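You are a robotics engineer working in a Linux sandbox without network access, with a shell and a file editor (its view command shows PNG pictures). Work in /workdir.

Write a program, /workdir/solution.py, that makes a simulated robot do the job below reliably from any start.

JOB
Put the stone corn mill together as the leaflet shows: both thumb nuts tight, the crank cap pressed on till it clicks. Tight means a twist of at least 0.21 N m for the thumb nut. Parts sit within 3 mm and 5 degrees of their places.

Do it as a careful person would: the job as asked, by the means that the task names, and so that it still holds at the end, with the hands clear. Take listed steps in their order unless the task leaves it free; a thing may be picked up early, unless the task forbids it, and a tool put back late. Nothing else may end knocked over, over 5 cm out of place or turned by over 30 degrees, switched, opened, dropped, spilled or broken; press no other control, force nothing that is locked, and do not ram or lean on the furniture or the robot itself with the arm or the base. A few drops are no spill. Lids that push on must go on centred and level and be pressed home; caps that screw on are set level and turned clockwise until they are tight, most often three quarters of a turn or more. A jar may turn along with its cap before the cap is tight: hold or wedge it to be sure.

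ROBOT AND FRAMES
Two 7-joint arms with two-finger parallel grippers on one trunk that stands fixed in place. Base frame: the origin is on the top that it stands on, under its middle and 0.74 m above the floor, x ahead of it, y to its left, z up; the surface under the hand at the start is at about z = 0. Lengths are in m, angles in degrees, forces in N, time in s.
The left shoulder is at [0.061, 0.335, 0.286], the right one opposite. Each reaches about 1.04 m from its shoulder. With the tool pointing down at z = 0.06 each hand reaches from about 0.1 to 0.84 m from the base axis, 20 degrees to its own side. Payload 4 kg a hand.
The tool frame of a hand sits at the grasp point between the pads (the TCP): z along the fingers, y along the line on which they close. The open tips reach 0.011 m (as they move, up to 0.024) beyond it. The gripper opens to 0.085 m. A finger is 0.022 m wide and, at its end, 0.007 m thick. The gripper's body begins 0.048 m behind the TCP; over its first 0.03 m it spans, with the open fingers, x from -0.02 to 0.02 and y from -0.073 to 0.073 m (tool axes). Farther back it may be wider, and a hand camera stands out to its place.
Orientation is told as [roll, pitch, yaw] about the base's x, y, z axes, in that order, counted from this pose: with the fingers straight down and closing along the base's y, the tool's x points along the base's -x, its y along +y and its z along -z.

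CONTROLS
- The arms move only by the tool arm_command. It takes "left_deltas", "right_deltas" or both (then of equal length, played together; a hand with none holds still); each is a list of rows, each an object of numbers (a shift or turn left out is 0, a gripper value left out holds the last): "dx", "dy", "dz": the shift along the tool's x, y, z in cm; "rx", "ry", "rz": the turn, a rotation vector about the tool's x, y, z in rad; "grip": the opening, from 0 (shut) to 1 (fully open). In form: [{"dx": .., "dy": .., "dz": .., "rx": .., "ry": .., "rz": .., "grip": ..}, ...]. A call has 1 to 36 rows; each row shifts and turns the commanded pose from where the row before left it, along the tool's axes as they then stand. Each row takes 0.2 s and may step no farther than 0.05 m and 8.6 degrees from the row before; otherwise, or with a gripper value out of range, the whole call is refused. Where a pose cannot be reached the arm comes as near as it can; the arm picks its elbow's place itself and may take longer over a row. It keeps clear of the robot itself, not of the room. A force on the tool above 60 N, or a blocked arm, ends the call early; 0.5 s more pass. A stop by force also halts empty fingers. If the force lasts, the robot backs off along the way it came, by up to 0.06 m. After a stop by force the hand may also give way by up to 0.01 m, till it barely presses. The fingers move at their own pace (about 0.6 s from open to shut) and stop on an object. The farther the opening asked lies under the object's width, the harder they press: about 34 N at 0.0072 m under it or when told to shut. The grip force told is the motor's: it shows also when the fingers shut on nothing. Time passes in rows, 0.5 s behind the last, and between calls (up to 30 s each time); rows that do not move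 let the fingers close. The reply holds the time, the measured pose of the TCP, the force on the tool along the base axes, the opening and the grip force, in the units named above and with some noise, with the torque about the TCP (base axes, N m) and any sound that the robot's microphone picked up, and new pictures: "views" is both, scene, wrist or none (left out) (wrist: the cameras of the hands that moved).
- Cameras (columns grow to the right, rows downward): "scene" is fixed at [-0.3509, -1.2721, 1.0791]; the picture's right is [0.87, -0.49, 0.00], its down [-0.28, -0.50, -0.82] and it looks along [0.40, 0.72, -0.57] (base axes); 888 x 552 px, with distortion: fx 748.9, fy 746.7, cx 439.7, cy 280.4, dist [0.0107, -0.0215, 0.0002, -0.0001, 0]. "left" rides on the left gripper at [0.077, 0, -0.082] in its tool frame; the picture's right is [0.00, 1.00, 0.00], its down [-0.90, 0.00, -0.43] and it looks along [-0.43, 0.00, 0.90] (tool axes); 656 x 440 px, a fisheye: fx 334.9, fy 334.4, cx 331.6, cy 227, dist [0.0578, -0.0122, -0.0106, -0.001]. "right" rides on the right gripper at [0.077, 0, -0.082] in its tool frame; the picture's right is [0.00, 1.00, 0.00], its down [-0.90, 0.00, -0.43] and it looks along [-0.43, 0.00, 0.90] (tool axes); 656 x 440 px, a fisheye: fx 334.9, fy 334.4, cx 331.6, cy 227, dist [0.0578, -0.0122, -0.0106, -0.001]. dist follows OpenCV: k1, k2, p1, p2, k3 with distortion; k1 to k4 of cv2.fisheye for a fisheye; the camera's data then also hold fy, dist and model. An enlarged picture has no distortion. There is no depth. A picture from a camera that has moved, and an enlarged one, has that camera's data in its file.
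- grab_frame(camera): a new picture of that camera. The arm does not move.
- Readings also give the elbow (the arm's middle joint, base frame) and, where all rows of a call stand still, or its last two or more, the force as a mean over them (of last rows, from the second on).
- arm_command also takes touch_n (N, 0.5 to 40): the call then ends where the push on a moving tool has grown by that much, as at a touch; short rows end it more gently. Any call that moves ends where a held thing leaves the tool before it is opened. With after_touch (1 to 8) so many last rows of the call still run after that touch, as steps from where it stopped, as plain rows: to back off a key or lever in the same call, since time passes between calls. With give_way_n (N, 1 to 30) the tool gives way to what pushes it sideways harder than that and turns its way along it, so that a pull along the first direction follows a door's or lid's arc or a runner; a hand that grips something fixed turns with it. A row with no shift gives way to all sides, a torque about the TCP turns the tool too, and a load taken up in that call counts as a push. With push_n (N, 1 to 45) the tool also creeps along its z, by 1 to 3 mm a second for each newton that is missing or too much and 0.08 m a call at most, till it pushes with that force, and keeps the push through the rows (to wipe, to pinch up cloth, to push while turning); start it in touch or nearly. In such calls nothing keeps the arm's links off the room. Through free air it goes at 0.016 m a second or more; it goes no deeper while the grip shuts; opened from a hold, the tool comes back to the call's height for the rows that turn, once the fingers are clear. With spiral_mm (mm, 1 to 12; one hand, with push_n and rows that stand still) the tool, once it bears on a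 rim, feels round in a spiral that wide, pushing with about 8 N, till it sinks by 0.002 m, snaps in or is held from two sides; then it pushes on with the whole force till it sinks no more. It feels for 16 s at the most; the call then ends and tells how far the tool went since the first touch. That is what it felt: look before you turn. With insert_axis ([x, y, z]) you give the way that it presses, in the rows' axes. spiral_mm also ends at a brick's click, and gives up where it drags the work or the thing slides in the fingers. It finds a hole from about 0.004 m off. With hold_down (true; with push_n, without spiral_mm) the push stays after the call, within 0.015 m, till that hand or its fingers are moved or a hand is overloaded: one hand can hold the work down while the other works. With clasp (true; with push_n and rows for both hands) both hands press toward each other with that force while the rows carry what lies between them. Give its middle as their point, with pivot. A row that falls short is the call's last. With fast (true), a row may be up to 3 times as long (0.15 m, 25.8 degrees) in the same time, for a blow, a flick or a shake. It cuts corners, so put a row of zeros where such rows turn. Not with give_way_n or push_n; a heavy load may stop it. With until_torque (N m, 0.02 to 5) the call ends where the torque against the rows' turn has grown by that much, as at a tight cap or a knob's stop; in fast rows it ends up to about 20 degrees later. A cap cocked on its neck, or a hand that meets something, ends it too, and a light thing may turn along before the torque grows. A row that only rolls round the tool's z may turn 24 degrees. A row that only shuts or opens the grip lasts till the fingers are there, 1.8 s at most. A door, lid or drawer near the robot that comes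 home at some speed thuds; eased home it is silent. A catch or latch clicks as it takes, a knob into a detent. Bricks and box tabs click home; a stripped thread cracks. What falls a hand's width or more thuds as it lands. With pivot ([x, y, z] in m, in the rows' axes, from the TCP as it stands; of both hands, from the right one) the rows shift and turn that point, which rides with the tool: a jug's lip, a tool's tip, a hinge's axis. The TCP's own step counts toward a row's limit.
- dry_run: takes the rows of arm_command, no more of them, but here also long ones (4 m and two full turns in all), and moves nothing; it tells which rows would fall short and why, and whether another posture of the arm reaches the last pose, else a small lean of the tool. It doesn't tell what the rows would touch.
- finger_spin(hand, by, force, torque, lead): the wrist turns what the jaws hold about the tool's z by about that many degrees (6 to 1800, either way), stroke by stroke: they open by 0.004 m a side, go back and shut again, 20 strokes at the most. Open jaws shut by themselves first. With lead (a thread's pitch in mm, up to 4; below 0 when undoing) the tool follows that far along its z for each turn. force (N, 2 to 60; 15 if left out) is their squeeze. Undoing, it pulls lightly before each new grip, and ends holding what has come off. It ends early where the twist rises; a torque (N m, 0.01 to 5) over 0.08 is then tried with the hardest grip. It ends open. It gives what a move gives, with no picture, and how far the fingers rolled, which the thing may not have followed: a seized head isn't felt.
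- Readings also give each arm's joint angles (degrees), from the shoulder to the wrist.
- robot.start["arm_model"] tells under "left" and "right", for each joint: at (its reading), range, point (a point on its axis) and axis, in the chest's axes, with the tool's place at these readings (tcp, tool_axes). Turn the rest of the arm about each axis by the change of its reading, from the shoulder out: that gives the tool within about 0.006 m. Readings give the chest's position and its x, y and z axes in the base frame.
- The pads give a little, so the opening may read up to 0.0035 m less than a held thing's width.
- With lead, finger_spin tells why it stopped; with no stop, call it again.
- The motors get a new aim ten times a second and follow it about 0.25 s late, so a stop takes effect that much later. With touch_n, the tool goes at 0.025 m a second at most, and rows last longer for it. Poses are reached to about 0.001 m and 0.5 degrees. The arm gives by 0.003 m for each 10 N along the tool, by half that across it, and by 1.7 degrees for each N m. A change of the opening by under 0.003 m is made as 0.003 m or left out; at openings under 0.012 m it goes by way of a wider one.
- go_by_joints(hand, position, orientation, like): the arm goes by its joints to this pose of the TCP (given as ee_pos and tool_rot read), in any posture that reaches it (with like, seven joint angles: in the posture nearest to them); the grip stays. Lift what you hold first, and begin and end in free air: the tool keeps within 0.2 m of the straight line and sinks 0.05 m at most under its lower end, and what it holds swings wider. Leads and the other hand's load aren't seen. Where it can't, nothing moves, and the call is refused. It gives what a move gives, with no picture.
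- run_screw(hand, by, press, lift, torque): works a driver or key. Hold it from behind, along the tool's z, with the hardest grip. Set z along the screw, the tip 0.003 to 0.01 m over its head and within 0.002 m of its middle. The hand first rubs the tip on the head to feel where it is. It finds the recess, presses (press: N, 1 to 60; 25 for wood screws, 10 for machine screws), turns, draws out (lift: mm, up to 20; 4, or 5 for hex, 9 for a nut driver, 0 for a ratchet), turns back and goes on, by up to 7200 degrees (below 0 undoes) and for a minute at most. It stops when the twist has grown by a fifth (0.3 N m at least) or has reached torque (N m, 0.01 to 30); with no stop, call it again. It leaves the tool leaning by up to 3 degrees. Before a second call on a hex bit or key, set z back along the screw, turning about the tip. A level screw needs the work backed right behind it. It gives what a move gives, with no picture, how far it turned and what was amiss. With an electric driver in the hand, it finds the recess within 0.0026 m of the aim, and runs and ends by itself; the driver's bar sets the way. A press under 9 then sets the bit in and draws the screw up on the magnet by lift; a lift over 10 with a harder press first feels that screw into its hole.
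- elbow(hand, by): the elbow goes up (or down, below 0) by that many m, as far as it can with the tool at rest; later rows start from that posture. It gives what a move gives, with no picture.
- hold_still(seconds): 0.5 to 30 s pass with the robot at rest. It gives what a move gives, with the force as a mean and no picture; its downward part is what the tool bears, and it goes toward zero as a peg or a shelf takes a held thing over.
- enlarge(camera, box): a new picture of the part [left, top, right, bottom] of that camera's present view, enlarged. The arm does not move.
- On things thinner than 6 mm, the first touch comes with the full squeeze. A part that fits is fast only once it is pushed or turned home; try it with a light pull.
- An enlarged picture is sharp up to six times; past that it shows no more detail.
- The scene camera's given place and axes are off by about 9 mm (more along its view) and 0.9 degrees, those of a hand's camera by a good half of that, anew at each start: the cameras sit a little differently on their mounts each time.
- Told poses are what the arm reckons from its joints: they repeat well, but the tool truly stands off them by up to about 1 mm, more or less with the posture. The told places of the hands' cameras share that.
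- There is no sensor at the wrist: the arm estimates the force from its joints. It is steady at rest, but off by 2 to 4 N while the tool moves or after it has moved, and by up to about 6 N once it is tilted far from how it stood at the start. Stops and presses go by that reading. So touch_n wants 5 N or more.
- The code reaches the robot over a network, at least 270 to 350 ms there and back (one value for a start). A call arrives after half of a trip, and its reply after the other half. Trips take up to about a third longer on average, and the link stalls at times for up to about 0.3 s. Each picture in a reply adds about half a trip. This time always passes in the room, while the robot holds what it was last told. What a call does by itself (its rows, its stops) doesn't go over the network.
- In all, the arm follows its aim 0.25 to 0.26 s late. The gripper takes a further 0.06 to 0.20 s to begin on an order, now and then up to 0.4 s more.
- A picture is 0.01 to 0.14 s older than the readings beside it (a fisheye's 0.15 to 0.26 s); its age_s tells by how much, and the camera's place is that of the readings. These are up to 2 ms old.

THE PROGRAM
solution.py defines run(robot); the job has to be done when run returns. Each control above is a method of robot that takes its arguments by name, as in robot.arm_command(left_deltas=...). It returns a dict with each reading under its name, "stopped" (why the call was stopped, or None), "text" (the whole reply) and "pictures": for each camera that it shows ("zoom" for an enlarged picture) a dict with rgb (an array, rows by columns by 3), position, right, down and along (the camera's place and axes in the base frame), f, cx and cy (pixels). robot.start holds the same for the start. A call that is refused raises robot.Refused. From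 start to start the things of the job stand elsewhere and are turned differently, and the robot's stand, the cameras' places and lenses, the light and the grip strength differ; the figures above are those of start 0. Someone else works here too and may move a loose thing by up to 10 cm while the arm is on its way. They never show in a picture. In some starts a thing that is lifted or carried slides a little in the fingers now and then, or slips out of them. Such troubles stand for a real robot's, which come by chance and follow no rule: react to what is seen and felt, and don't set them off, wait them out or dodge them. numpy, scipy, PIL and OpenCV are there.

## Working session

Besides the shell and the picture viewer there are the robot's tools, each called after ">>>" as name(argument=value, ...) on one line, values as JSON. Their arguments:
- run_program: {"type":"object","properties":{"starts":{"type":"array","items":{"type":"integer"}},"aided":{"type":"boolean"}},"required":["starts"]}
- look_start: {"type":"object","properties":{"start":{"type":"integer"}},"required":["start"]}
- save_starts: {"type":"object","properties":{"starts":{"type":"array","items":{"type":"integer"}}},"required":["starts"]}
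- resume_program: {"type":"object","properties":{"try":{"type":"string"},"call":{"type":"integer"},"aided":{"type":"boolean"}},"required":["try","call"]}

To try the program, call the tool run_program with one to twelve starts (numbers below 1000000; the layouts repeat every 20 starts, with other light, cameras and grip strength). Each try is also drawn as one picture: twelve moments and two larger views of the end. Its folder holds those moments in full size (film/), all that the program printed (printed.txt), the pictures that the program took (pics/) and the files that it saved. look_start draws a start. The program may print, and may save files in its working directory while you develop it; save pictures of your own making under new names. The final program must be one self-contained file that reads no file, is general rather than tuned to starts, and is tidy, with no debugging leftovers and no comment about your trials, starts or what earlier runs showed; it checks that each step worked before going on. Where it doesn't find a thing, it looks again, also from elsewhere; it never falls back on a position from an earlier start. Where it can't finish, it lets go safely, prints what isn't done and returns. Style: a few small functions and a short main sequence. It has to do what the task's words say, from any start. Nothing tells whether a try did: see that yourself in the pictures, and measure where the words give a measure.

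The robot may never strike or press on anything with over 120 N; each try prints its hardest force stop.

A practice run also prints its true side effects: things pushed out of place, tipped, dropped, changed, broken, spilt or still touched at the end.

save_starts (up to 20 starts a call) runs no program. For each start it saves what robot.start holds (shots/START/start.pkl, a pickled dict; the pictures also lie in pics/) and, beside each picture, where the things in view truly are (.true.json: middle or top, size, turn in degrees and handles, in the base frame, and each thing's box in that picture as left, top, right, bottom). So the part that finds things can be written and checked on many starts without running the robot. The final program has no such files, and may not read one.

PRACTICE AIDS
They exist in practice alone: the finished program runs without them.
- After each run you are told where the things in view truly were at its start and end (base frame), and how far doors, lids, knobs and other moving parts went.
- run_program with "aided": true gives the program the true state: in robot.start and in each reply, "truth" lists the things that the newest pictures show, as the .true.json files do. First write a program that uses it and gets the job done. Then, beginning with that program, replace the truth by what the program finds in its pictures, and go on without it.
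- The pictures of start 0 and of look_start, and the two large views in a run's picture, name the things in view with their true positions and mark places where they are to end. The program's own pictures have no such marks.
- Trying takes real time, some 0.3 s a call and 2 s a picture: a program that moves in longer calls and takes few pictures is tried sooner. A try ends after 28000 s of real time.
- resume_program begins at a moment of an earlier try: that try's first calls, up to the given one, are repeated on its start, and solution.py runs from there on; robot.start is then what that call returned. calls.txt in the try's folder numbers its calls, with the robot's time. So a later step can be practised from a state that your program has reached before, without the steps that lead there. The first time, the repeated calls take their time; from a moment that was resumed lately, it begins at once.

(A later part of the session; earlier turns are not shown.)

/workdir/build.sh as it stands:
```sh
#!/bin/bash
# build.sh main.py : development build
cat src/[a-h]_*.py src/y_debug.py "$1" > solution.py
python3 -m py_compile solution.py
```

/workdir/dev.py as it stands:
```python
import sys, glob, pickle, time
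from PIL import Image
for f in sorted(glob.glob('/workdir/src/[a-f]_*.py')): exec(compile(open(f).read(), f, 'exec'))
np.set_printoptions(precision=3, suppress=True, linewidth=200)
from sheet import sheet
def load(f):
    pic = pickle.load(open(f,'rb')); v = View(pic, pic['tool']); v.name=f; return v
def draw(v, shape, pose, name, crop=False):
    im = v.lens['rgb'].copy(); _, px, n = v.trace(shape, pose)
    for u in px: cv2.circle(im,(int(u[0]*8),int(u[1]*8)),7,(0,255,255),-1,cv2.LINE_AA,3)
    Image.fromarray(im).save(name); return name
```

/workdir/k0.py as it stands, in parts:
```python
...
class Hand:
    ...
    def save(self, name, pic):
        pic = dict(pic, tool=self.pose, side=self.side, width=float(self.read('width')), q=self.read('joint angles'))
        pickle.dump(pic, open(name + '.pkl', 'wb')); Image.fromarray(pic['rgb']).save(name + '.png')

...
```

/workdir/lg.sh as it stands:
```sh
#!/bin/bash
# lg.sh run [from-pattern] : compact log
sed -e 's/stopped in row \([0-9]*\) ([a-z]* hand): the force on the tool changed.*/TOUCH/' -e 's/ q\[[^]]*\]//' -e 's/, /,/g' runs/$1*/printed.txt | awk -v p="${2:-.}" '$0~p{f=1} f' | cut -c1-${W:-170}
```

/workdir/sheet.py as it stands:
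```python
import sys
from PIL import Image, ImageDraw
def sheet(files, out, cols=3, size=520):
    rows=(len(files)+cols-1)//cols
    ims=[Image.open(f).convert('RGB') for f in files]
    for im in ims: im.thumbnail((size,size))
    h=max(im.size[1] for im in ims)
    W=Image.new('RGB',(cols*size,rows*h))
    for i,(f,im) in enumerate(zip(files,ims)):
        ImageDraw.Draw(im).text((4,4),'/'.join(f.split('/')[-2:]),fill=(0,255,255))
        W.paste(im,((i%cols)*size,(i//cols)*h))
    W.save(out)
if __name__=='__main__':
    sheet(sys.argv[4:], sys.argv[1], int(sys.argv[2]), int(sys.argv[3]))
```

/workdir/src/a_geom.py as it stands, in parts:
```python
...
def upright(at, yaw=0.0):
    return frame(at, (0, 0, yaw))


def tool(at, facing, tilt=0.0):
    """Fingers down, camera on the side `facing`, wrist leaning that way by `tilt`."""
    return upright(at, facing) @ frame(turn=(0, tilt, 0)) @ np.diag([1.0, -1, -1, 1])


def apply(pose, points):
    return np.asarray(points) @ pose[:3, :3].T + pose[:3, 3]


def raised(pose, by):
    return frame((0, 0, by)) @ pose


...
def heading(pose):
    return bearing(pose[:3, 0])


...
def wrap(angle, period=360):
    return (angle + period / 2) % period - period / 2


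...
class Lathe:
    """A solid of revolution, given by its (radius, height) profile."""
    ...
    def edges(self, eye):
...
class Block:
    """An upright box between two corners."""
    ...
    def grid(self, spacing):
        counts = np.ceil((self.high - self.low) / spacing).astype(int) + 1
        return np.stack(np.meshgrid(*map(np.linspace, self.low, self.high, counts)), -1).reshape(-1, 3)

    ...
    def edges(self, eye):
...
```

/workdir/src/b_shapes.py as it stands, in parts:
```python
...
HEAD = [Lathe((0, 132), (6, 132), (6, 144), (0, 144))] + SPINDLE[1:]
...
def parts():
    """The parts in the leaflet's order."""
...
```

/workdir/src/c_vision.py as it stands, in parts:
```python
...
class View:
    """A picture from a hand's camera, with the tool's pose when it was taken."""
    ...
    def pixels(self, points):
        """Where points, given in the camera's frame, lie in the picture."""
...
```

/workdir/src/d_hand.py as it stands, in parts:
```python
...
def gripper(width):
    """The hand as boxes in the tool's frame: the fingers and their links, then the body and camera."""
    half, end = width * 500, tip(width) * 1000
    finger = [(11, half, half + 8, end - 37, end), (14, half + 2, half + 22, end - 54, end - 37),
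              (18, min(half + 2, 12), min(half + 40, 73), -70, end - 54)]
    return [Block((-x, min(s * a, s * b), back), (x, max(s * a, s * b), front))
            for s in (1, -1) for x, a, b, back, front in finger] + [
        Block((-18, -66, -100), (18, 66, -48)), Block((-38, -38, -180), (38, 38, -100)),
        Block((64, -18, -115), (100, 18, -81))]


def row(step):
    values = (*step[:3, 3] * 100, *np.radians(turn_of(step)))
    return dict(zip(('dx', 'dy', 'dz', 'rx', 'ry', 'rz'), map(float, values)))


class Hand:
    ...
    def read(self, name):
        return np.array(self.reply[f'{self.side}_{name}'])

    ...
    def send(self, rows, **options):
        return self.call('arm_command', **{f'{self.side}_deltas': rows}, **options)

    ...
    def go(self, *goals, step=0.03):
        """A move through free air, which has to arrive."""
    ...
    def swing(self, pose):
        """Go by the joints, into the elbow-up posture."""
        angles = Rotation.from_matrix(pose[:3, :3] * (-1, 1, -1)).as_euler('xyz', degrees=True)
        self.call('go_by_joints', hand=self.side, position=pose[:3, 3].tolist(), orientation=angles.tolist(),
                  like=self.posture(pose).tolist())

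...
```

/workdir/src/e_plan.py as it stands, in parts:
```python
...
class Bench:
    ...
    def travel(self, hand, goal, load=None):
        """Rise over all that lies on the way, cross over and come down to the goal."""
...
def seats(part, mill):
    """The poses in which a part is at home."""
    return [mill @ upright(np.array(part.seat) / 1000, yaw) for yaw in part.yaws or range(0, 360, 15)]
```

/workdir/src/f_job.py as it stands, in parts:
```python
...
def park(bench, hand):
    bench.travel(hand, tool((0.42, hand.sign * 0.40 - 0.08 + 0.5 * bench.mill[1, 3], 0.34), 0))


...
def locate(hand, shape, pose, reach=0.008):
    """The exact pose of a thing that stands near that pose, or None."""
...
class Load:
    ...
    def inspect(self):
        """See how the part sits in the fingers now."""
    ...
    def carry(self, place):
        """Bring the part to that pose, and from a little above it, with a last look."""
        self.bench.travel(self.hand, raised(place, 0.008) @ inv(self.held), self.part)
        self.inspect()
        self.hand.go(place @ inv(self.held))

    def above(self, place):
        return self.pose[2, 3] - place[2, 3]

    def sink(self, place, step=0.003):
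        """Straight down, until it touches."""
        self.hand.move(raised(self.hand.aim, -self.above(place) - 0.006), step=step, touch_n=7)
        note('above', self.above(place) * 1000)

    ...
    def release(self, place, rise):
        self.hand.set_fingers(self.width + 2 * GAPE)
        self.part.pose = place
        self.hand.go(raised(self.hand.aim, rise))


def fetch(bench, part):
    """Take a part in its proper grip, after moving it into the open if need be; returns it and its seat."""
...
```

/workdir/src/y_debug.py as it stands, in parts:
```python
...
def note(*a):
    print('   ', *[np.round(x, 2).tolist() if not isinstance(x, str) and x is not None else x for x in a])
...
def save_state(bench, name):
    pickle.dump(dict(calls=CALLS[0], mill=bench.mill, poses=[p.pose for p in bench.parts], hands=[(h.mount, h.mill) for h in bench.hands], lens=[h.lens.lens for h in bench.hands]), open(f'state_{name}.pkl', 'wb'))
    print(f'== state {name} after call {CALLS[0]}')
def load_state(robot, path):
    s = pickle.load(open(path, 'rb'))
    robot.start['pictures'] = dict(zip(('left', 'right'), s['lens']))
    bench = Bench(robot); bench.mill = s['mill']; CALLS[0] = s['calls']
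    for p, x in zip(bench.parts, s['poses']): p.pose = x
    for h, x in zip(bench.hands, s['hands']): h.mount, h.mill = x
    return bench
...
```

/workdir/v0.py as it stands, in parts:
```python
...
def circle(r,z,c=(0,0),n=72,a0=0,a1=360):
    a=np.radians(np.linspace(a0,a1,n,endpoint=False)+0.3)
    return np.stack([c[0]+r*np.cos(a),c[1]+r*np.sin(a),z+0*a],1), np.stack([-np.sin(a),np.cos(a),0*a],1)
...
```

>>> resume_program(try="008_start0", call=171, aided=true)

```text
start 0: the program ran to its end; ended at 721 s after 166 calls; force stops 0; side effects: none; picture: runs/010_start0/film.png
truly, at the start (base frame, m): masa pan middle [0.52, 0.31, 0.027], turned -158.0 degrees; mill spindle middle [0.482, 0.125, 0.097], turned -90.0 degrees; lower millstone middle [0.277, 0.275, 0.029], turned -90.0 degrees; upper millstone middle [0.277, 0.14, 0.03], turned -90.0 degrees; feed worm middle [0.503, -0.019, 0.041], turned 131.0 degrees; spacer sleeve middle [0.376, -0.242, 0.03], turned -102.0 degrees; spacer sleeve middle [0.223, -0.338, 0.03], turned 103.0 degrees; mill hopper middle [0.462, -0.302, 0.035], turned -90.0 degrees; mill crank middle [0.332, -0.297, 0.034], turned -90.0 degrees; thumb nut middle [0.281, -0.338, 0.021], turned 169.0 degrees; thumb nut middle [0.311, -0.396, 0.021], turned 57.0 degrees; crank cap middle [0.25, -0.087, 0.02], turned -166.0 degrees; mill foot middle [0.372, -0.04, 0.078], turned -90.0 degrees; mill leaflet middle [0.663, -0.078, 0.133], turned -88.0 degrees; white parts board middle [0.372, -0.04, 0.024], turned -90.0 degrees; red salsa jar middle [0.252, -0.535, 0.036], turned -100.0 degrees
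truly, at the end (base frame, m): masa pan middle [0.371, -0.039, 0.045], turned 135.0 degrees; mill spindle middle [0.371, -0.04, 0.115], turned -88.0 degrees; lower millstone middle [0.371, -0.04, 0.083], turned -54.0 degrees; upper millstone middle [0.372, -0.041, 0.104], turned -60.0 degrees; feed worm middle [0.372, -0.04, 0.129], turned 135.0 degrees; spacer sleeve middle [0.372, 0.057, 0.104], turned -65.0 degrees; spacer sleeve middle [0.372, -0.136, 0.104], turned 45.0 degrees; mill hopper middle [0.372, -0.04, 0.145], turned -90.0 degrees; mill crank middle [0.332, -0.297, 0.034], turned -90.0 degrees; thumb nut middle [0.372, 0.056, 0.136], turned 171.0 degrees; thumb nut middle [0.372, -0.136, 0.136], turned 68.0 degrees; crank cap middle [0.25, -0.087, 0.02], turned -166.0 degrees; mill foot middle [0.372, -0.04, 0.078], turned -90.0 degrees; white parts board middle [0.372, -0.04, 0.024], turned -90.0 degrees; mill leaflet middle [0.663, -0.078, 0.133], turned -88.0 degrees
 2, 1] w36.1 q[91, 60, 85, 88, -58, 88, -63]  
#320 t693 r  p[372.5, 56.6, 158.3] d[0.9, -0.4, -0.4] F[1, 3, 0] w36.1 q[15, 61, -80, 85, 58, 85, 66]  
#321 t695 r {'grip': 0.0} p[371.6, 56.9, 158.3] d[-0.3, 0.0, -0.3] F[0, 2, 2] w27.4 q[15, 60, -79, 85, 58, 85, 66]  
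#322 t698 r {'until_torque': 0.5} p[372.2, 56.4, 157.6] d[0.4, -0.5, -0.9] F[4, -2, 0] w27.0 q[91, 60, 86, 89, -59, 88, -64]  
    turned 2102.58 above 0.07 [-0.31, -0.03, 0.18] [-0.32, 0.1, 0.06]
#323 t700 r {'grip': 36.0} p[372.1, 56.4, 157.6] d[0.2, -0.3, -0.6] F[0, 1, 2] w36.1 q[91, 60, 86, 89, -58, 88, -64]  
#324 t702 r  p[371.5, 57.0, 157.8] d[-0.5, 0.4, 0.6] F[0, 2, 1] w36.1 q[91, 60, 85, 88, -58, 88, -64]  
#325 t705 r  p[372.8, 57.2, 158.3] d[1.0, 0.5, 0.9] F[0, 2, -1] w36.1 q[16, 56, -72, 85, 52, 79, 70]  
#326 t707 r {'grip': 0.0} p[371.8, 56.7, 157.7] d[-0.4, -0.2, -0.0] F[0, 0, 0] w27.7 q[16, 56, -72, 85, 52, 79, 70]  
#327 t709 r {'until_torque': 0.5} p[371.1, 56.2, 157.3] d[-0.9, -0.6, -0.4] F[1, 0, 0] w27.0 q[68, 37, 28, 88, -19, 63, -10] stopped in row 8 (right hand): the torque grew by the amount asked; the commanded pose is now the measured one 
    turned 2238.83 above -0.23 [-0.09, -0.13, 0.17] [0.03, -0.06, 0.27]
#328 t711 r hold_still{'seconds': 0.5} p[371.2, 56.2, 157.3] d[0.1, 0.0, 0.0] F[0, 0, 0] w27.0 q[68, 37, 28, 88, -19, 63, -10]  
    [-0.24, -0.02, 0.45]
#329 t712 r  p[371.8, 56.5, 157.2] d[0.7, 0.3, -0.1] F[0, 1, 0] w27.4 q[68, 37, 29, 87, -20, 63, -12]  
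    more 2.8 [-0.27, -0.17, 0.6]
#330 t713 r  p[371.6, 56.5, 157.2] d[0.2, 0.2, -0.1] F[0, 0, 0] w27.7 q[68, 37, 30, 88, -20, 63, -15]  
    more 3.0 [-0.13, -0.06, 0.67]
#331 t714 r  p[371.7, 56.6, 157.1] d[0.3, 0.2, -0.1] F[1, 1, -1] w27.7 q[69, 37, 30, 88, -20, 63, -17]  
    more 3.1 [-0.29, -0.08, 0.73]
#332 t715 r  p[371.4, 56.6, 157.1] d[-0.1, 0.2, -0.1] F[1, 2, 0] w28.1 q[69, 37, 31, 88, -21, 63, -20]  
    more 3.1 [-0.23, 0.1, 0.61]
#333 t716 r  p[371.6, 56.6, 157.2] d[0.1, 0.1, 0.0] F[0, 2, -1] w28.1 q[70, 37, 32, 88, -21, 63, -22]  
    more 2.8 [-0.36, 0.22, 0.46]
#334 t718 r {'grip': 36.0} p[371.7, 56.6, 157.1] d[0.2, 0.1, -0.1] F[0, 3, -1] w36.1 q[70, 37, 32, 87, -21, 64, -23]  
    [-0.47, 0.19, 0.13]
#335 t719 r {'grip': 39.0} p[371.7, 56.6, 157.0] d[0.1, 0.0, -0.2] F[0, 3, -1] w38.8 q[70, 37, 32, 87, -21, 64, -23]  
#336 t720 r  p[371.5, 56.2, 217.1] d[-0.1, -0.4, -0.0] F[0, 2, -1] w38.8 q[70, 33, 33, 82, -18, 72, -26]  
    (o337)    locate 0.38 [0.37, -0.39] 0.0
== state 10 after call 337
```

```bash
cd /workdir && grep -E "until_torque|turned|more|^    \[|hold_still|====|above|sound|Error|Trouble" runs/010_start0/printed.txt | cut -c1-210 | sed -e 's/ d\[[^]]*\]//'
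```

```text
===== right nut
    above 8.46
#186 t401 r {'until_torque': 0.35} p[372.4, -134.6, 165.1] F[1, 4, -2] w27.0 q[80, 33, 68, 112, -32, 61, -75]  
    turned 137.7 above 8.22 [-0.39, -0.15, 0.21] [-0.17, -0.06, 0.03]
#191 t413 r {'until_torque': 0.35} p[372.6, -135.5, 164.4] F[2, 0, -2] w27.0 q[86, 48, 90, 113, -48, 75, -57]  
    turned 357.82 above 7.52 [-0.08, -0.24, 0.17] [-0.31, 0.02, -0.02]
#196 t425 r {'until_torque': 0.35} p[372.5, -135.5, 163.5] F[3, 1, 1] w27.0 q[84, 42, 82, 113, -42, 68, -64]  
    turned 578.14 above 6.62 [0.1, 0.12, 0.24] [-0.1, -0.12, 0.11]
#201 t437 r {'until_torque': 0.35} p[372.4, -135.3, 162.9] F[3, 3, 0] w27.0 q[84, 42, 81, 113, -42, 68, -64]  
    turned 798.17 above 6.02 [-0.06, -0.13, 0.1] [-0.33, -0.27, 0.19]
#206 t449 r {'until_torque': 0.35} p[372.5, -135.7, 162.3] F[3, 1, 0] w27.0 q[81, 36, 73, 113, -36, 63, -71]  
    turned 1018.38 above 5.42 [-0.26, -0.03, 0.13] [-0.36, -0.07, 0.18]
#211 t461 r {'until_torque': 0.35} p[372.4, -135.3, 161.1] F[3, 1, 1] w27.0 q[81, 36, 73, 113, -37, 63, -70]  
    turned 1238.42 above 4.22 [-0.25, -0.09, -0.01] [0.12, -0.17, 0.17]
#216 t473 r {'until_torque': 0.35} p[372.3, -135.8, 160.4] F[3, 1, -1] w27.0 q[78, 31, 64, 113, -31, 59, -77]  
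    turned 1458.63 above 3.52 [-0.17, -0.24, 0.07] [-0.16, -0.09, 0.2]
#221 t485 r {'until_torque': 0.35} p[372.6, -135.8, 159.8] F[3, 2, 0] w27.0 q[77, 31, 64, 113, -30, 58, -77]  
    turned 1678.6 above 2.92 [-0.09, 0.1, 0.07] [-0.29, -0.05, 0.01]
#226 t497 r {'until_torque': 0.35} p[372.0, -135.3, 158.9] F[3, 1, -1] w27.0 q[85, 47, 87, 114, -47, 72, -58]  
    turned 1898.49 above 2.01 [-0.02, 0.14, 0.14] [-0.09, -0.03, 0.1]
#231 t510 r {'until_torque': 0.35} p[372.3, -135.2, 158.1] F[2, 2, -1] w27.0 q[85, 47, 87, 113, -47, 72, -58]  
    turned 2118.49 above 1.22 [-0.13, 0.05, -0.01] [0.08, -0.02, 0.04]
#236 t521 r {'until_torque': 0.35} p[371.6, -135.5, 157.7] F[-2, 2, 1] w27.0 q[36, 21, 4, 112, 0, 50, 9] stopped in row 6 (right hand): the torque grew by the amount asked; the commanded pos
    turned 2219.17 above 0.76 [-0.13, -0.03, -0.09] [-0.22, -0.1, -0.01]
#237 t522 r hold_still{'seconds': 0.5} p[371.6, -135.5, 157.7] F[-3, 1, 1] w27.0 q[36, 21, 4, 112, 0, 50, 10]  
    [-0.19, -0.08, 0.11]
    more 2.0 [-0.35, 0.07, 0.56]
    more 3.0 [-0.3, -0.09, 0.74]
    more 3.1 [-0.31, 0.09, 0.55]
    more 2.9 [-0.37, 0.06, 0.72]
    more 3.3 [-0.27, 0.19, 0.62]
    [-0.32, 0.08, 0.1]
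===== left nut
    above -0.32
    above 7.66
#277 t589 r {'until_torque': 0.5} p[371.5, 57.4, 165.0] F[1, -1, -2] w27.0 q[91, 59, 85, 88, -58, 88, -64]  
    turned 119.0 above 7.47 [-0.1, 0.03, 0.22] [-0.18, -0.13, 0.04]
#282 t602 r {'until_torque': 0.5} p[372.3, 56.5, 164.1] F[1, -4, 0] w27.0 q[90, 54, 77, 88, -52, 82, -69]  
    turned 339.9 above 6.57 [-0.18, -0.11, -0.04] [-0.13, 0.01, 0.24]
#287 t614 r {'until_torque': 0.5} p[372.3, 56.4, 163.2] F[0, -4, 0] w27.0 q[90, 54, 78, 88, -52, 82, -68]  
    turned 560.23 above 5.67 [-0.36, 0.0, 0.08] [0.01, -0.11, 0.14]
#292 t626 r {'until_torque': 0.5} p[372.2, 56.3, 162.5] F[2, -3, 0] w27.0 q[90, 54, 78, 88, -52, 82, -68]  
    turned 780.89 above 4.97 [-0.33, 0.1, 0.08] [-0.22, 0.11, 0.23]
#297 t637 r {'until_torque': 0.5} p[372.3, 56.5, 161.6] F[2, -3, 0] w27.0 q[90, 54, 78, 88, -52, 82, -68]  
    turned 1001.1 above 4.07 [-0.23, 0.24, 0.21] [-0.15, -0.23, 0.14]
#302 t650 r {'until_torque': 0.5} p[372.1, 56.5, 160.9] F[2, -3, 0] w27.0 q[91, 60, 86, 88, -58, 88, -64]  
    turned 1221.22 above 3.37 [-0.05, 0.1, 0.09] [-0.37, -0.02, 0.15]
#307 t661 r {'until_torque': 0.5} p[372.1, 56.8, 160.4] F[1, -2, 0] w27.0 q[91, 60, 86, 88, -59, 88, -64]  
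    turned 1441.83 above 2.87 [-0.18, -0.06, -0.02] [-0.31, -0.01, 0.2]
#312 t673 r {'until_torque': 0.5} p[372.0, 56.9, 159.9] F[1, -2, -1] w27.0 q[91, 60, 86, 88, -58, 88, -64]  
    turned 1661.95 above 2.37 [-0.25, 0.15, 0.2] [-0.2, -0.01, 0.18]
#317 t685 r {'until_torque': 0.5} p[372.6, 55.7, 158.6] F[2, -5, 2] w27.0 q[91, 60, 86, 89, -58, 88, -64]  
    turned 1882.27 above 1.07 [-0.12, -0.06, 0.06] [-0.12, 0.01, 0.22]
#322 t698 r {'until_torque': 0.5} p[372.2, 56.4, 157.6] F[4, -2, 0] w27.0 q[91, 60, 86, 89, -59, 88, -64]  
    turned 2102.58 above 0.07 [-0.31, -0.03, 0.18] [-0.32, 0.1, 0.06]
#327 t709 r {'until_torque': 0.5} p[371.1, 56.2, 157.3] F[1, 0, 0] w27.0 q[68, 37, 28, 88, -19, 63, -10] stopped in row 8 (right hand): the torque grew by the amount asked; the commanded pos
    turned 2238.83 above -0.23 [-0.09, -0.13, 0.17] [0.03, -0.06, 0.27]
#328 t711 r hold_still{'seconds': 0.5} p[371.2, 56.2, 157.3] F[0, 0, 0] w27.0 q[68, 37, 28, 88, -19, 63, -10]  
    [-0.24, -0.02, 0.45]
    more 2.8 [-0.27, -0.17, 0.6]
    more 3.0 [-0.13, -0.06, 0.67]
    more 3.1 [-0.29, -0.08, 0.73]
    more 3.1 [-0.23, 0.1, 0.61]
    more 2.8 [-0.36, 0.22, 0.46]
    [-0.47, 0.19, 0.13]
```

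```bash
cd /workdir && cat > m3.py <<'E'
def run(robot):
    bench = load_state(robot, '/workdir/runs/010_start0/state_10.pkl')
    hand = bench.hands[1]
    head = seats(bench.parts[1], hand.mill)[0]
    for f, t in ((0, 0), (45, 0), (90, 0), (30, 30)):
        bench.travel(hand, tool(head[:3, 3] + (0, 0, 0.20), f, t))
        locate(hand, HEAD, head, 0.003)
    part = bench.parts[10]
    load, seat = fetch(bench, part)
    hand = load.hand
    head = seats(bench.parts[1], hand.mill)[0]
    load.carry(raised(seat, part.entry / 1000 + 0.03))
    head = locate(hand, HEAD, head, 0.003)
    seat = upright((*head[:2, 3], seat[2, 3]), 180 + wrap(heading(head), 90))
    hand.go(raised(seat, part.entry / 1000 + 0.003) @ inv(load.held))
    load.seat(seat)
    load.inspect()
    load.release(seat, 0.05)
    locate(hand, part.shape, seat, 0.004)
    save_state(bench, 11)
    part = bench.parts[11]
    load, seat = fetch(bench, part)
    hand = load.hand
    load.carry(raised(seat, part.entry / 1000 + 0.03))
    head = locate(hand, HEAD[1:], head, 0.003)
    seat[:2, 3] = head[:2, 3]
    hand.go(raised(seat, part.entry / 1000 + 0.003) @ inv(load.held))
    load.sink(seat, 0.001)
    for k in range(8):
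        hand.aim = raised(hand.aim, -0.0015)
        hand.send([{'dz': 0.15}, {}, {}]); note('above', load.above(seat) * 1000)
        if hand.read('ft_force')[2] > 30: break
    load.inspect()
    load.release(seat, 0.05)
    locate(hand, part.shape, seat, 0.004)
    for h in bench.hands: park(bench, h)
E
./build.sh m3.py
```

```text
(no output)
```

>>> resume_program(try="010_start0", call=337, aided=true)

```text
start 0: the program crashed; ended at 786 s after 31 calls; force stops 1, the hardest at 66 N; side effects: none; picture: runs/011_start0/film.png
truly, at the start (base frame, m): masa pan middle [0.52, 0.31, 0.027], turned -158.0 degrees; mill spindle middle [0.482, 0.125, 0.097], turned -90.0 degrees; lower millstone middle [0.277, 0.275, 0.029], turned -90.0 degrees; upper millstone middle [0.277, 0.14, 0.03], turned -90.0 degrees; feed worm middle [0.503, -0.019, 0.041], turned 131.0 degrees; spacer sleeve middle [0.376, -0.242, 0.03], turned -102.0 degrees; spacer sleeve middle [0.223, -0.338, 0.03], turned 103.0 degrees; mill hopper middle [0.462, -0.302, 0.035], turned -90.0 degrees; mill crank middle [0.332, -0.297, 0.034], turned -90.0 degrees; thumb nut middle [0.281, -0.338, 0.021], turned 169.0 degrees; thumb nut middle [0.311, -0.396, 0.021], turned 57.0 degrees; crank cap middle [0.25, -0.087, 0.02], turned -166.0 degrees; mill foot middle [0.372, -0.04, 0.078], turned -90.0 degrees; mill leaflet middle [0.663, -0.078, 0.133], turned -88.0 degrees; white parts board middle [0.372, -0.04, 0.024], turned -90.0 degrees; red salsa jar middle [0.252, -0.535, 0.036], turned -100.0 degrees
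truly, at the end (base frame, m): masa pan middle [0.371, -0.039, 0.045], turned 135.0 degrees; mill spindle middle [0.37, -0.039, 0.115], turned -91.0 degrees; lower millstone middle [0.371, -0.04, 0.083], turned -54.0 degrees; upper millstone middle [0.372, -0.041, 0.104], turned -60.0 degrees; feed worm middle [0.37, -0.04, 0.129], turned 137.0 degrees; spacer sleeve middle [0.372, 0.057, 0.104], turned -65.0 degrees; spacer sleeve middle [0.372, -0.136, 0.104], turned 45.0 degrees; mill hopper middle [0.372, -0.04, 0.145], turned -90.0 degrees; mill crank middle [0.325, -0.039, 0.193], turned 179.0 degrees; thumb nut middle [0.372, 0.056, 0.136], turned 171.0 degrees; thumb nut middle [0.372, -0.136, 0.136], turned 69.0 degrees; crank cap middle [0.25, -0.087, 0.02], turned -166.0 degrees; mill foot middle [0.372, -0.04, 0.078], turned -90.0 degrees; white parts board middle [0.372, -0.04, 0.024], turned -90.0 degrees; red salsa jar middle [0.252, -0.535, 0.036], turned -100.0 degrees; green salsa jar middle [0.272, -0.625, 0.036], turned -98.0 degrees
4
#360 t763 r  p[372.3, -40.4, 228.1] d[-0.2, -0.4, -0.2] F[1, 2, 0] w23.2 q[64, 22, 31, 97, -13, 65, -28]  
#361 t767 r {'touch_n': 7} p[373.5, -38.9, 199.8] d[1.1, 1.3, 5.3] F[-2, 1, 1] w23.2 q[63, 24, 30, 99, -14, 61, -26] stopped in row 13 (right hand): the force on the tool changed by as much as was asked; the commanded pose now  
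    above -0.55
    (o362)    in hand 0.58 [-0.21, -0.03, 0.27] [-0.01, 0.17, -0.0]
#363 t769 r {'grip': 36.0} p[373.3, -38.9, 199.7] d[-0.2, 0.0, -0.1] F[-2, 2, 0] w36.5 q[63, 24, 30, 99, -14, 61, -26]  
#364 t770 r  p[372.9, -39.3, 249.8] d[-0.5, -0.4, 0.0] F[0, 2, -1] w36.5 q[64, 21, 30, 94, -12, 69, -29]  
    (o365)    locate 0.47 [3.37, -0.86] -0.02
== state 11 after call 365
#366 t777 r  p[419.8, -500.5, 339.7] d[-0.2, -0.4, -0.3] F[0, 1, 0] w36.5 q[15, 15, 54, 88, -12, 83, 39]  
#367 t779 l {'grip': 34.0} p[420.2, 300.4, 339.7] d[0.1, 0.3, -0.2] F[-2, 0, 3] w33.4 q[15, 7, 12, 93, -1, 80, -3]  
#368 t786 l  p[253.6, -94.7, 117.6] d[3.6, -7.7, 35.5] F[2, -2, 2] w33.4 q[57, 34, -17, 99, 19, 48, 36] stopped in row 29 (left hand): the force on the tool passed its limit at 66 N (the readings are from after the {'stops so far': '1, the hardest at 66 N'}
Traceback (most recent call last):
  File "solution.py", line 771, in run
    load, seat = fetch(bench, part)
                 ~~~~~^^^^^^^^^^^^^
  File "solution.py", line 679, in fetch
    return Load(bench, part, part.grip, *plan[:2]), plan[2]
           ~~~~^^^^^^^^^^^^^^^^^^^^^^^^^^^^^^^^^^^
  File "solution.py", line 606, in __init__
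    bench.travel(hand, raised(part.pose @ hold, 0.03 + top - BOARD - grip.at[2] / 1000))
    ~~~~~~~~~~~~^^^^^^^^^^^^^^^^^^^^^^^^^^^^^^^^^^^^^^^^^^^^^^^^^^^^^^^^^^^^^^^^^^^^^^^^
  File "solution.py", line 516, in travel
    hand.go(raised(start, height - start[2, 3]), raised(goal, height - goal[2, 3]), goal)
    ~~~~~~~^^^^^^^^^^^^^^^^^^^^^^^^^^^^^^^^^^^^^^^^^^^^^^^^^^^^^^^^^^^^^^^^^^^^^^^^^^^^^^
  File "solution.py", line 443, in go
    raise Trouble(f'the {self.side} arm did not arrive ({stopped or "out of reach"})')
<run_path>.Trouble: the left arm did not arrive (stopped in row 29 (left hand): the force on the tool passed its limit at 66 N (the readings are from after the stop); the commanded pose is now the measured one)
```

```bash
cd /workdir; W=220 ./lg.sh 011 | grep -v '^#[0-9]* t[0-9]* [lr]  p.*w[0-9.]* *$' | head -40;  python3 sheet.py v/a.png 5 380 $(ls runs/011_start0/o*.jpg)
```

```text
    (o339)    locate 0.76 [-0.71,-0.15] 1.76
    (o341)    locate 0.63 [-0.49,-0.12] -0.47
    (o343)    locate 0.71 [-0.33,-0.0] 0.68
    (o345)    locate 0.61 [-0.67,-0.01] 3.81
#347 t741 r {'grip': 36.0} p[371.9,-39.9,230.1] d[0.0,-0.0,0.1] F[1,1,1] w36.1  
    (o349)    locate 0.61 [-0.85,0.11] 0.23
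#351 t750 r {'touch_n': 10} p[331.8,-254.8,37.9] d[-0.3,0.4,0.4] F[1,2,1] w36.1  
#352 t751 r {'grip': 0.0} p[331.9,-254.9,37.8] d[-0.1,0.1,0.2] F[0,1,1] w23.2  
    held [-0.21,0.26,25.8]
    (o353)    in hand 0.42 [0.32,-0.05,-0.69] [-0.09,0.14,-0.5]
    (o355)    in hand 0.44 [-0.59,-0.17,0.65] [-0.06,1.21,0.83]
    (o357)    in hand 0.61 [-0.54,-0.01,0.62] [0.05,-0.21,-0.15]
    (o359)    locate 0.79 [-0.91,-0.17] 1.94
#361 t767 r {'touch_n': 7} p[373.5,-38.9,199.8] d[1.1,1.3,5.3] F[-2,1,1] w23.2 TOUCH
    above -0.55
    (o362)    in hand 0.58 [-0.21,-0.03,0.27] [-0.01,0.17,-0.0]
#363 t769 r {'grip': 36.0} p[373.3,-38.9,199.7] d[-0.2,0.0,-0.1] F[-2,2,0] w36.5  
    (o365)    locate 0.47 [3.37,-0.86] -0.02
== state 11 after call 365
#367 t779 l {'grip': 34.0} p[420.2,300.4,339.7] d[0.1,0.3,-0.2] F[-2,0,3] w33.4  
#368 t786 l  p[253.6,-94.7,117.6] d[3.6,-7.7,35.5] F[2,-2,2] w33.4 stopped in row 29 (left hand): the force on the tool passed its limit at 66 N (the readings are from after the {'stops so far': '1,the hardest at 66 N'}
Traceback (most recent call last):
  File "solution.py",line 771,in run
    load,seat = fetch(bench,part)
                 ~~~~~^^^^^^^^^^^^^
  File "solution.py",line 679,in fetch
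    return Load(bench,part,part.grip,*plan[:2]),plan[2]
           ~~~~^^^^^^^^^^^^^^^^^^^^^^^^^^^^^^^^^^^
  File "solution.py",line 606,in __init__
    bench.travel(hand,raised(part.pose @ hold,0.03 + top - BOARD - grip.at[2] / 1000))
    ~~~~~~~~~~~~^^^^^^^^^^^^^^^^^^^^^^^^^^^^^^^^^^^^^^^^^^^^^^^^^^^^^^^^^^^^^^^^^^^^^^^^
  File "solution.py",line 516,in travel
    hand.go(raised(start,height - start[2,3]),raised(goal,height - goal[2,3]),goal)
    ~~~~~~~^^^^^^^^^^^^^^^^^^^^^^^^^^^^^^^^^^^^^^^^^^^^^^^^^^^^^^^^^^^^^^^^^^^^^^^^^^^^^^
  File "solution.py",line 443,in go
    raise Trouble(f'the {self.side} arm did not arrive ({stopped or "out of reach"})')
```

View /workdir/v/a.png

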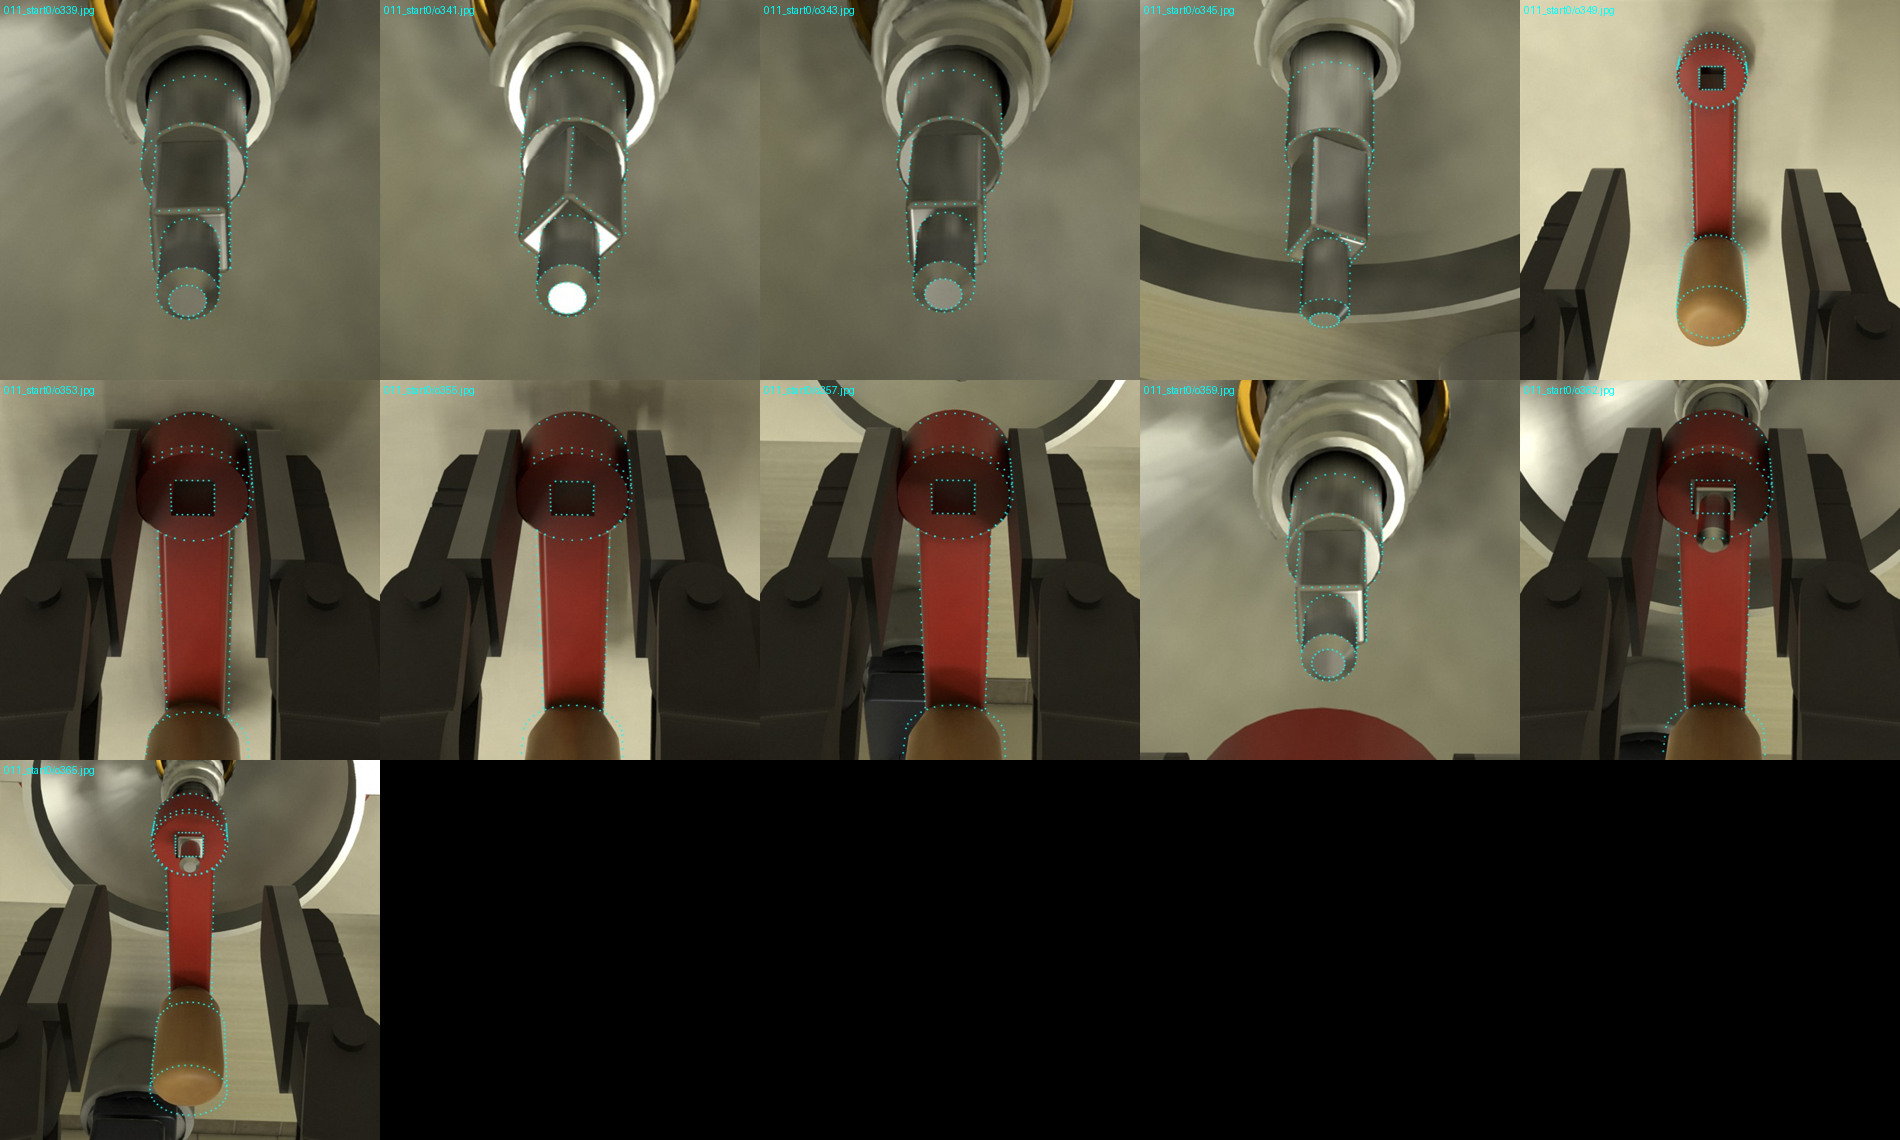

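```bash
cd /workdir && python3 - <<'E'
exec(open('dev.py').read())
out=[]
for n in ('side25','front25','front85'):
    p=pickle.load(open(f'runs/005_start10/{n}.pkl','rb')); v=View(p,None)
    C=np.eye(4); C[:3,:3]=np.stack([p['right'],p['down'],p['along']],1); C[:3,3]=p['position']
    im=p['rgb'].copy()
    P=np.vstack([b.grid(0.008) for b in gripper(p['width'])])
    for b in gripper(p['width']):
        for pts,_ in b.edges(None):
            for u in v.pixels(apply(inv(C)@p['tool'],pts)): cv2.circle(im,(int(u[0]),int(u[1])),1,(0,255,255),-1)
    Image.fromarray(im).save(f'v/{n}.png'); out.append(f'v/{n}.png'); print(n,heading(p['tool']),p['position'],p['tool'][:3,3],im.shape)
import os
print(sorted(os.listdir('runs/011_start0/film')))
sheet(out+['runs/011_start0/film/'+sorted(os.listdir('runs/011_start0/film'))[-1]],'v/a.png',2,860)
E
```

```text
side25 -20.599999999999998 [ 0.149 -0.97   0.329] [ 0.4 -0.3  0.2] (549, 888, 3)
front25 69.6 [ 0.149 -0.97   0.329] [ 0.4 -0.3  0.2] (549, 888, 3)
front85 69.50000000000001 [ 0.149 -0.97   0.329] [ 0.4 -0.3  0.2] (549, 888, 3)
['00_372s.png', '01_394s.png', '02_438s.png', '03_463s.png', '04_488s.png', '05_517s.png', '06_573s.png', '07_604s.png', '08_637s.png', '09_673s.png', '10_748s.png', '11_786s.png']
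```

View /workdir/v/a.png

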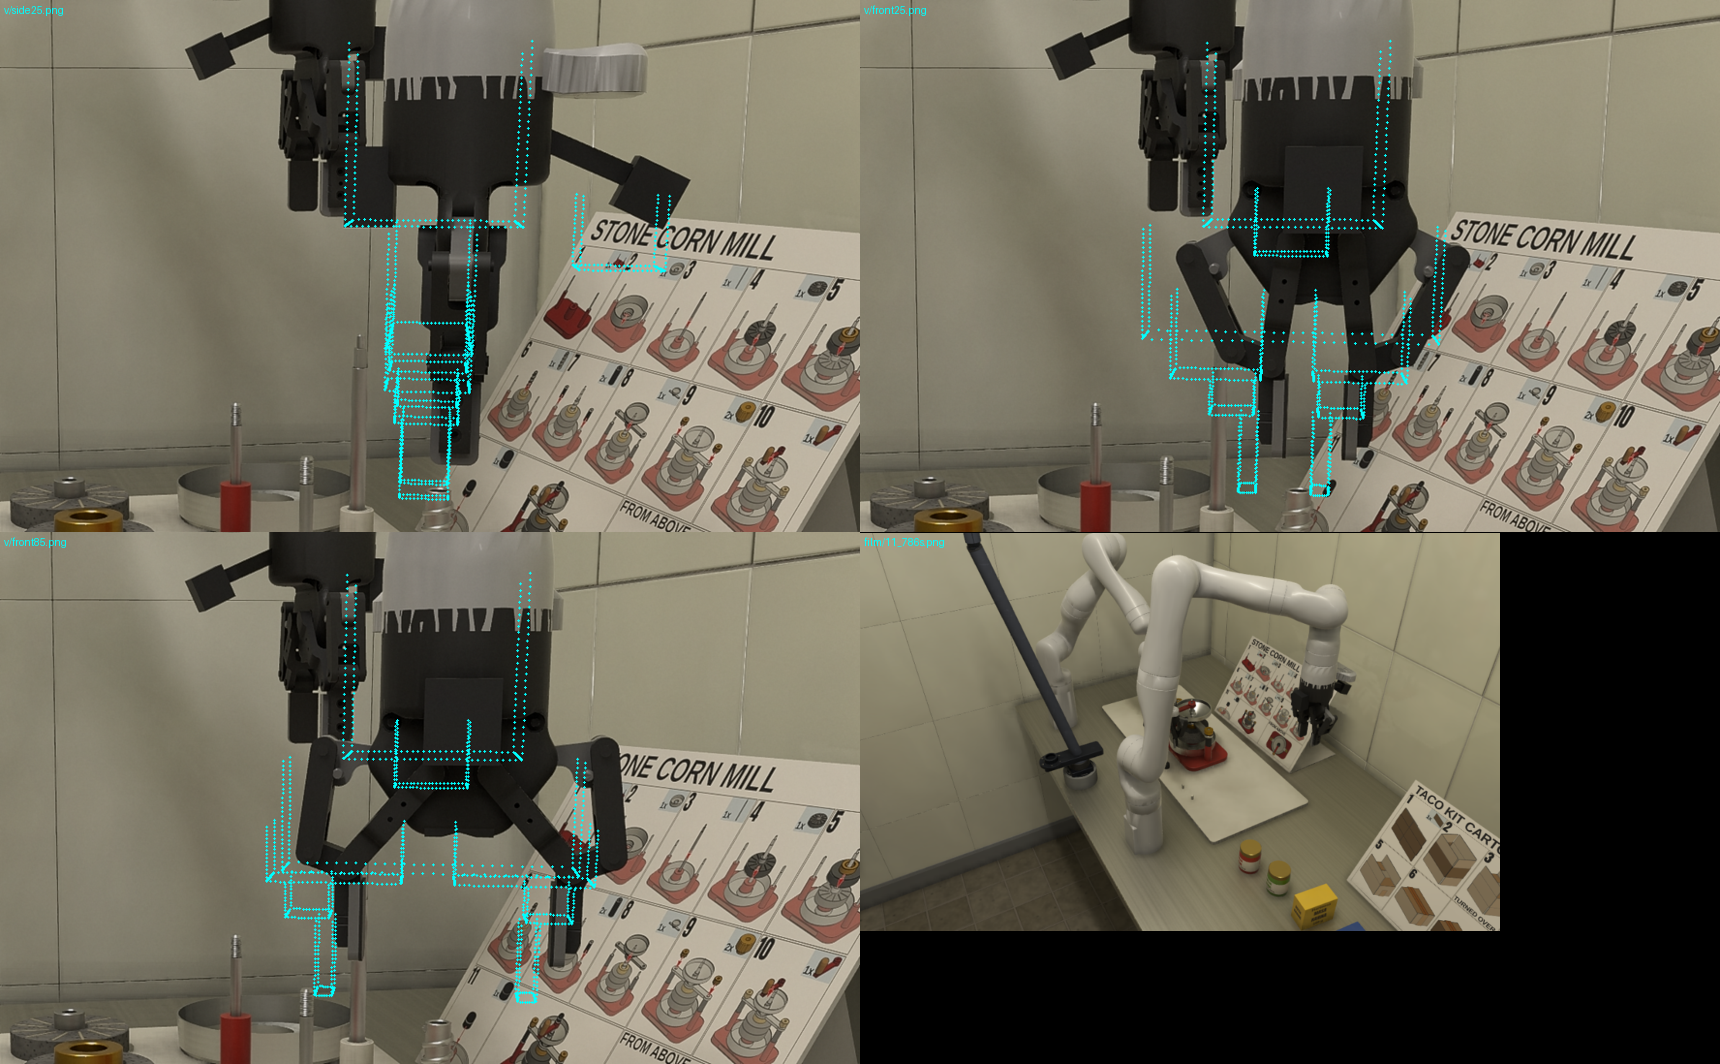

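```bash
cd /workdir && python3 - <<'E'
s=open('src/d_hand.py').read()
a=s.index("        Block((-18, -66, -100)"); b=s.index("def row(")
s=s[:a]+'''        Block((-18, -66, -100), (18, 66, -48)), Lathe((0, -200), (42, -200), (39, -100), (0, -100)),
        Block((-53, -18, -122), (-30, 18, -82)), Block((36, -8, -130), (66, 8, -102)),
        Block((64, -18, -116), (103, 18, -81)), Block((36, -46, -166), (86, 46, -141))]


'''+s[b:]
open('src/d_hand.py','w').write(s)
s=open('m3.py').read()
a=s.index("    for f, t in"); b=s.index("    part = bench.parts[10]")
open('m3.py','w').write(s[:a]+s[b:])
E
./build.sh m3.py
```

```text
(no output)
```

>>> resume_program(try="010_start0", call=337, aided=true)

```text
start 0: the program ran to its end; ended at 815 s after 51 calls; force stops 0; side effects: none; picture: runs/012_start0/film.png
truly, at the start (base frame, m): masa pan middle [0.52, 0.31, 0.027], turned -158.0 degrees; mill spindle middle [0.482, 0.125, 0.097], turned -90.0 degrees; lower millstone middle [0.277, 0.275, 0.029], turned -90.0 degrees; upper millstone middle [0.277, 0.14, 0.03], turned -90.0 degrees; feed worm middle [0.503, -0.019, 0.041], turned 131.0 degrees; spacer sleeve middle [0.376, -0.242, 0.03], turned -102.0 degrees; spacer sleeve middle [0.223, -0.338, 0.03], turned 103.0 degrees; mill hopper middle [0.462, -0.302, 0.035], turned -90.0 degrees; mill crank middle [0.332, -0.297, 0.034], turned -90.0 degrees; thumb nut middle [0.281, -0.338, 0.021], turned 169.0 degrees; thumb nut middle [0.311, -0.396, 0.021], turned 57.0 degrees; crank cap middle [0.25, -0.087, 0.02], turned -166.0 degrees; mill foot middle [0.372, -0.04, 0.078], turned -90.0 degrees; mill leaflet middle [0.663, -0.078, 0.133], turned -88.0 degrees; white parts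 board middle [0.372, -0.04, 0.024], turned -90.0 degrees; red salsa jar middle [0.252, -0.535, 0.036], turned -100.0 degrees
truly, at the end (base frame, m): masa pan middle [0.371, -0.039, 0.045], turned 135.0 degrees; mill spindle middle [0.37, -0.04, 0.115], turned -88.0 degrees; lower millstone middle [0.371, -0.04, 0.083], turned -54.0 degrees; upper millstone middle [0.372, -0.041, 0.104], turned -60.0 degrees; feed worm middle [0.371, -0.04, 0.129], turned 135.0 degrees; spacer sleeve middle [0.372, 0.057, 0.104], turned -65.0 degrees; spacer sleeve middle [0.372, -0.136, 0.104], turned 45.0 degrees; mill hopper middle [0.372, -0.04, 0.145], turned -90.0 degrees; mill crank middle [0.326, -0.042, 0.192], turned -178.0 degrees; thumb nut middle [0.372, 0.056, 0.136], turned 171.0 degrees; thumb nut middle [0.372, -0.136, 0.136], turned 69.0 degrees; crank cap middle [0.369, -0.04, 0.197], turned -104.0 degrees; red salsa jar middle [0.252, -0.535, 0.036], turned -100.0 degrees; green salsa jar middle [0.272, -0.625, 0.036], turned -98.0 degrees; masa flour box middle [0.292, -0.73, 0.038], turned -7.0 degrees
and 0.43 [-0.47, -0.39, -1.07] [-0.05, 0.27, -0.01]
#366 t777 l  p[250.4, -88.1, 59.6] d[-0.1, -0.1, 0.4] F[1, 0, 0] w21.7 q[55, 40, -15, 102, 15, 40, 12]  
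    (o367)    in hand 0.39 [-0.36, -0.08, 0.42] [-0.02, 0.44, 0.02]
#368 t782 l  p[372.4, -40.5, 264.0] d[-0.7, 0.1, 0.4] F[1, 1, 1] w21.7 q[46, 26, -5, 80, 2, 74, -22]  
    (o369)    in hand 0.54 [-0.84, -0.07, 0.95] [0.03, -0.48, 0.03]
#370 t784 l  p[373.1, -41.0, 256.3] d[-0.5, 0.0, -0.3] F[0, 1, 2] w21.7 q[46, 26, -5, 82, 2, 72, -22]  
    (o371)    locate 0.63 [-2.25, 0.41] -1.71
#372 t786 l  p[369.6, -41.0, 229.9] d[-0.6, -0.4, 0.3] F[1, 0, 2] w21.7 q[47, 28, -5, 85, 2, 68, -22]  
#373 t791 l {'touch_n': 7} p[370.4, -41.5, 217.0] d[0.4, -0.8, 8.6] F[0, 0, 4] w21.7 q[47, 28, -5, 86, 2, 66, -22] stopped in row 19 (left hand): the force on the tool changed by as much as was asked; the commanded pose now l 
    above 2.42
#374 t792 l  p[370.9, -40.9, 216.7] d[0.5, 0.6, 1.2] F[0, 0, 6] w21.7 q[46, 28, -5, 86, 2, 66, -22]  
    above 2.11
#375 t794 l  p[371.1, -41.4, 216.6] d[0.5, -0.1, 2.2] F[0, 0, 8] w21.7 q[47, 28, -5, 86, 2, 65, -22]  
    above 2.01
#376 t795 l  p[370.9, -41.8, 216.5] d[-0.2, -0.4, 1.4] F[0, 0, 9] w21.7 q[47, 28, -5, 86, 2, 65, -22]  
    above 1.91
#377 t797 l  p[371.4, -41.5, 215.7] d[0.4, 0.0, 1.6] F[1, 0, 10] w21.7 q[47, 28, -5, 86, 3, 65, -22]  {'heard': 'snap'}
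    above 1.11
#378 t798 l  p[371.6, -41.8, 215.6] d[0.2, -0.3, 1.4] F[1, 1, 12] w21.7 q[47, 28, -5, 86, 3, 65, -22]  
    above 1.01
#379 t800 l  p[371.3, -42.0, 215.6] d[-0.2, -0.4, 2.4] F[0, 1, 15] w21.7 q[47, 28, -5, 87, 3, 65, -22]  
    above 1.0
#380 t801 l  p[371.5, -41.9, 215.5] d[0.2, 0.1, 1.4] F[0, 0, 16] w21.7 q[47, 28, -5, 87, 3, 65, -22]  
    above 0.9
#381 t803 l  p[371.8, -42.2, 215.2] d[0.4, -0.2, 2.1] F[0, 2, 20] w21.7 q[47, 28, -5, 87, 3, 65, -22]  
    above 0.6
    (o382)    in hand 0.63 [-0.55, -0.05, 0.31] [0.05, -0.18, 0.05]
#383 t805 l {'grip': 34.0} p[371.8, -42.3, 215.2] d[0.0, -0.1, 0.0] F[1, 0, 1] w34.6 q[47, 28, -5, 87, 3, 65, -23]  
#384 t806 l  p[370.8, -40.8, 254.4] d[-1.0, 1.4, -10.8] F[2, 1, 1] w34.6 q[46, 26, -5, 82, 2, 72, -22]  
#385 t808 l  p[371.8, -42.5, 265.4] d[0.0, -0.3, 0.2] F[1, 0, 1] w34.6 q[47, 26, -5, 81, 3, 73, -22]  
    (o386)    locate 0.61 [0.33, -0.98] -0.0
#387 t813 l  p[419.8, 300.0, 339.7] d[-0.2, 0.1, -0.3] F[2, 0, 1] w34.6 q[15, 7, 11, 93, -1, 80, -3]  
#388 t815 r  p[420.5, -500.0, 340.8] d[0.5, 0.1, 0.8] F[-1, 2, 0] w36.5 q[17, 16, 56, 88, -13, 83, 40]
```

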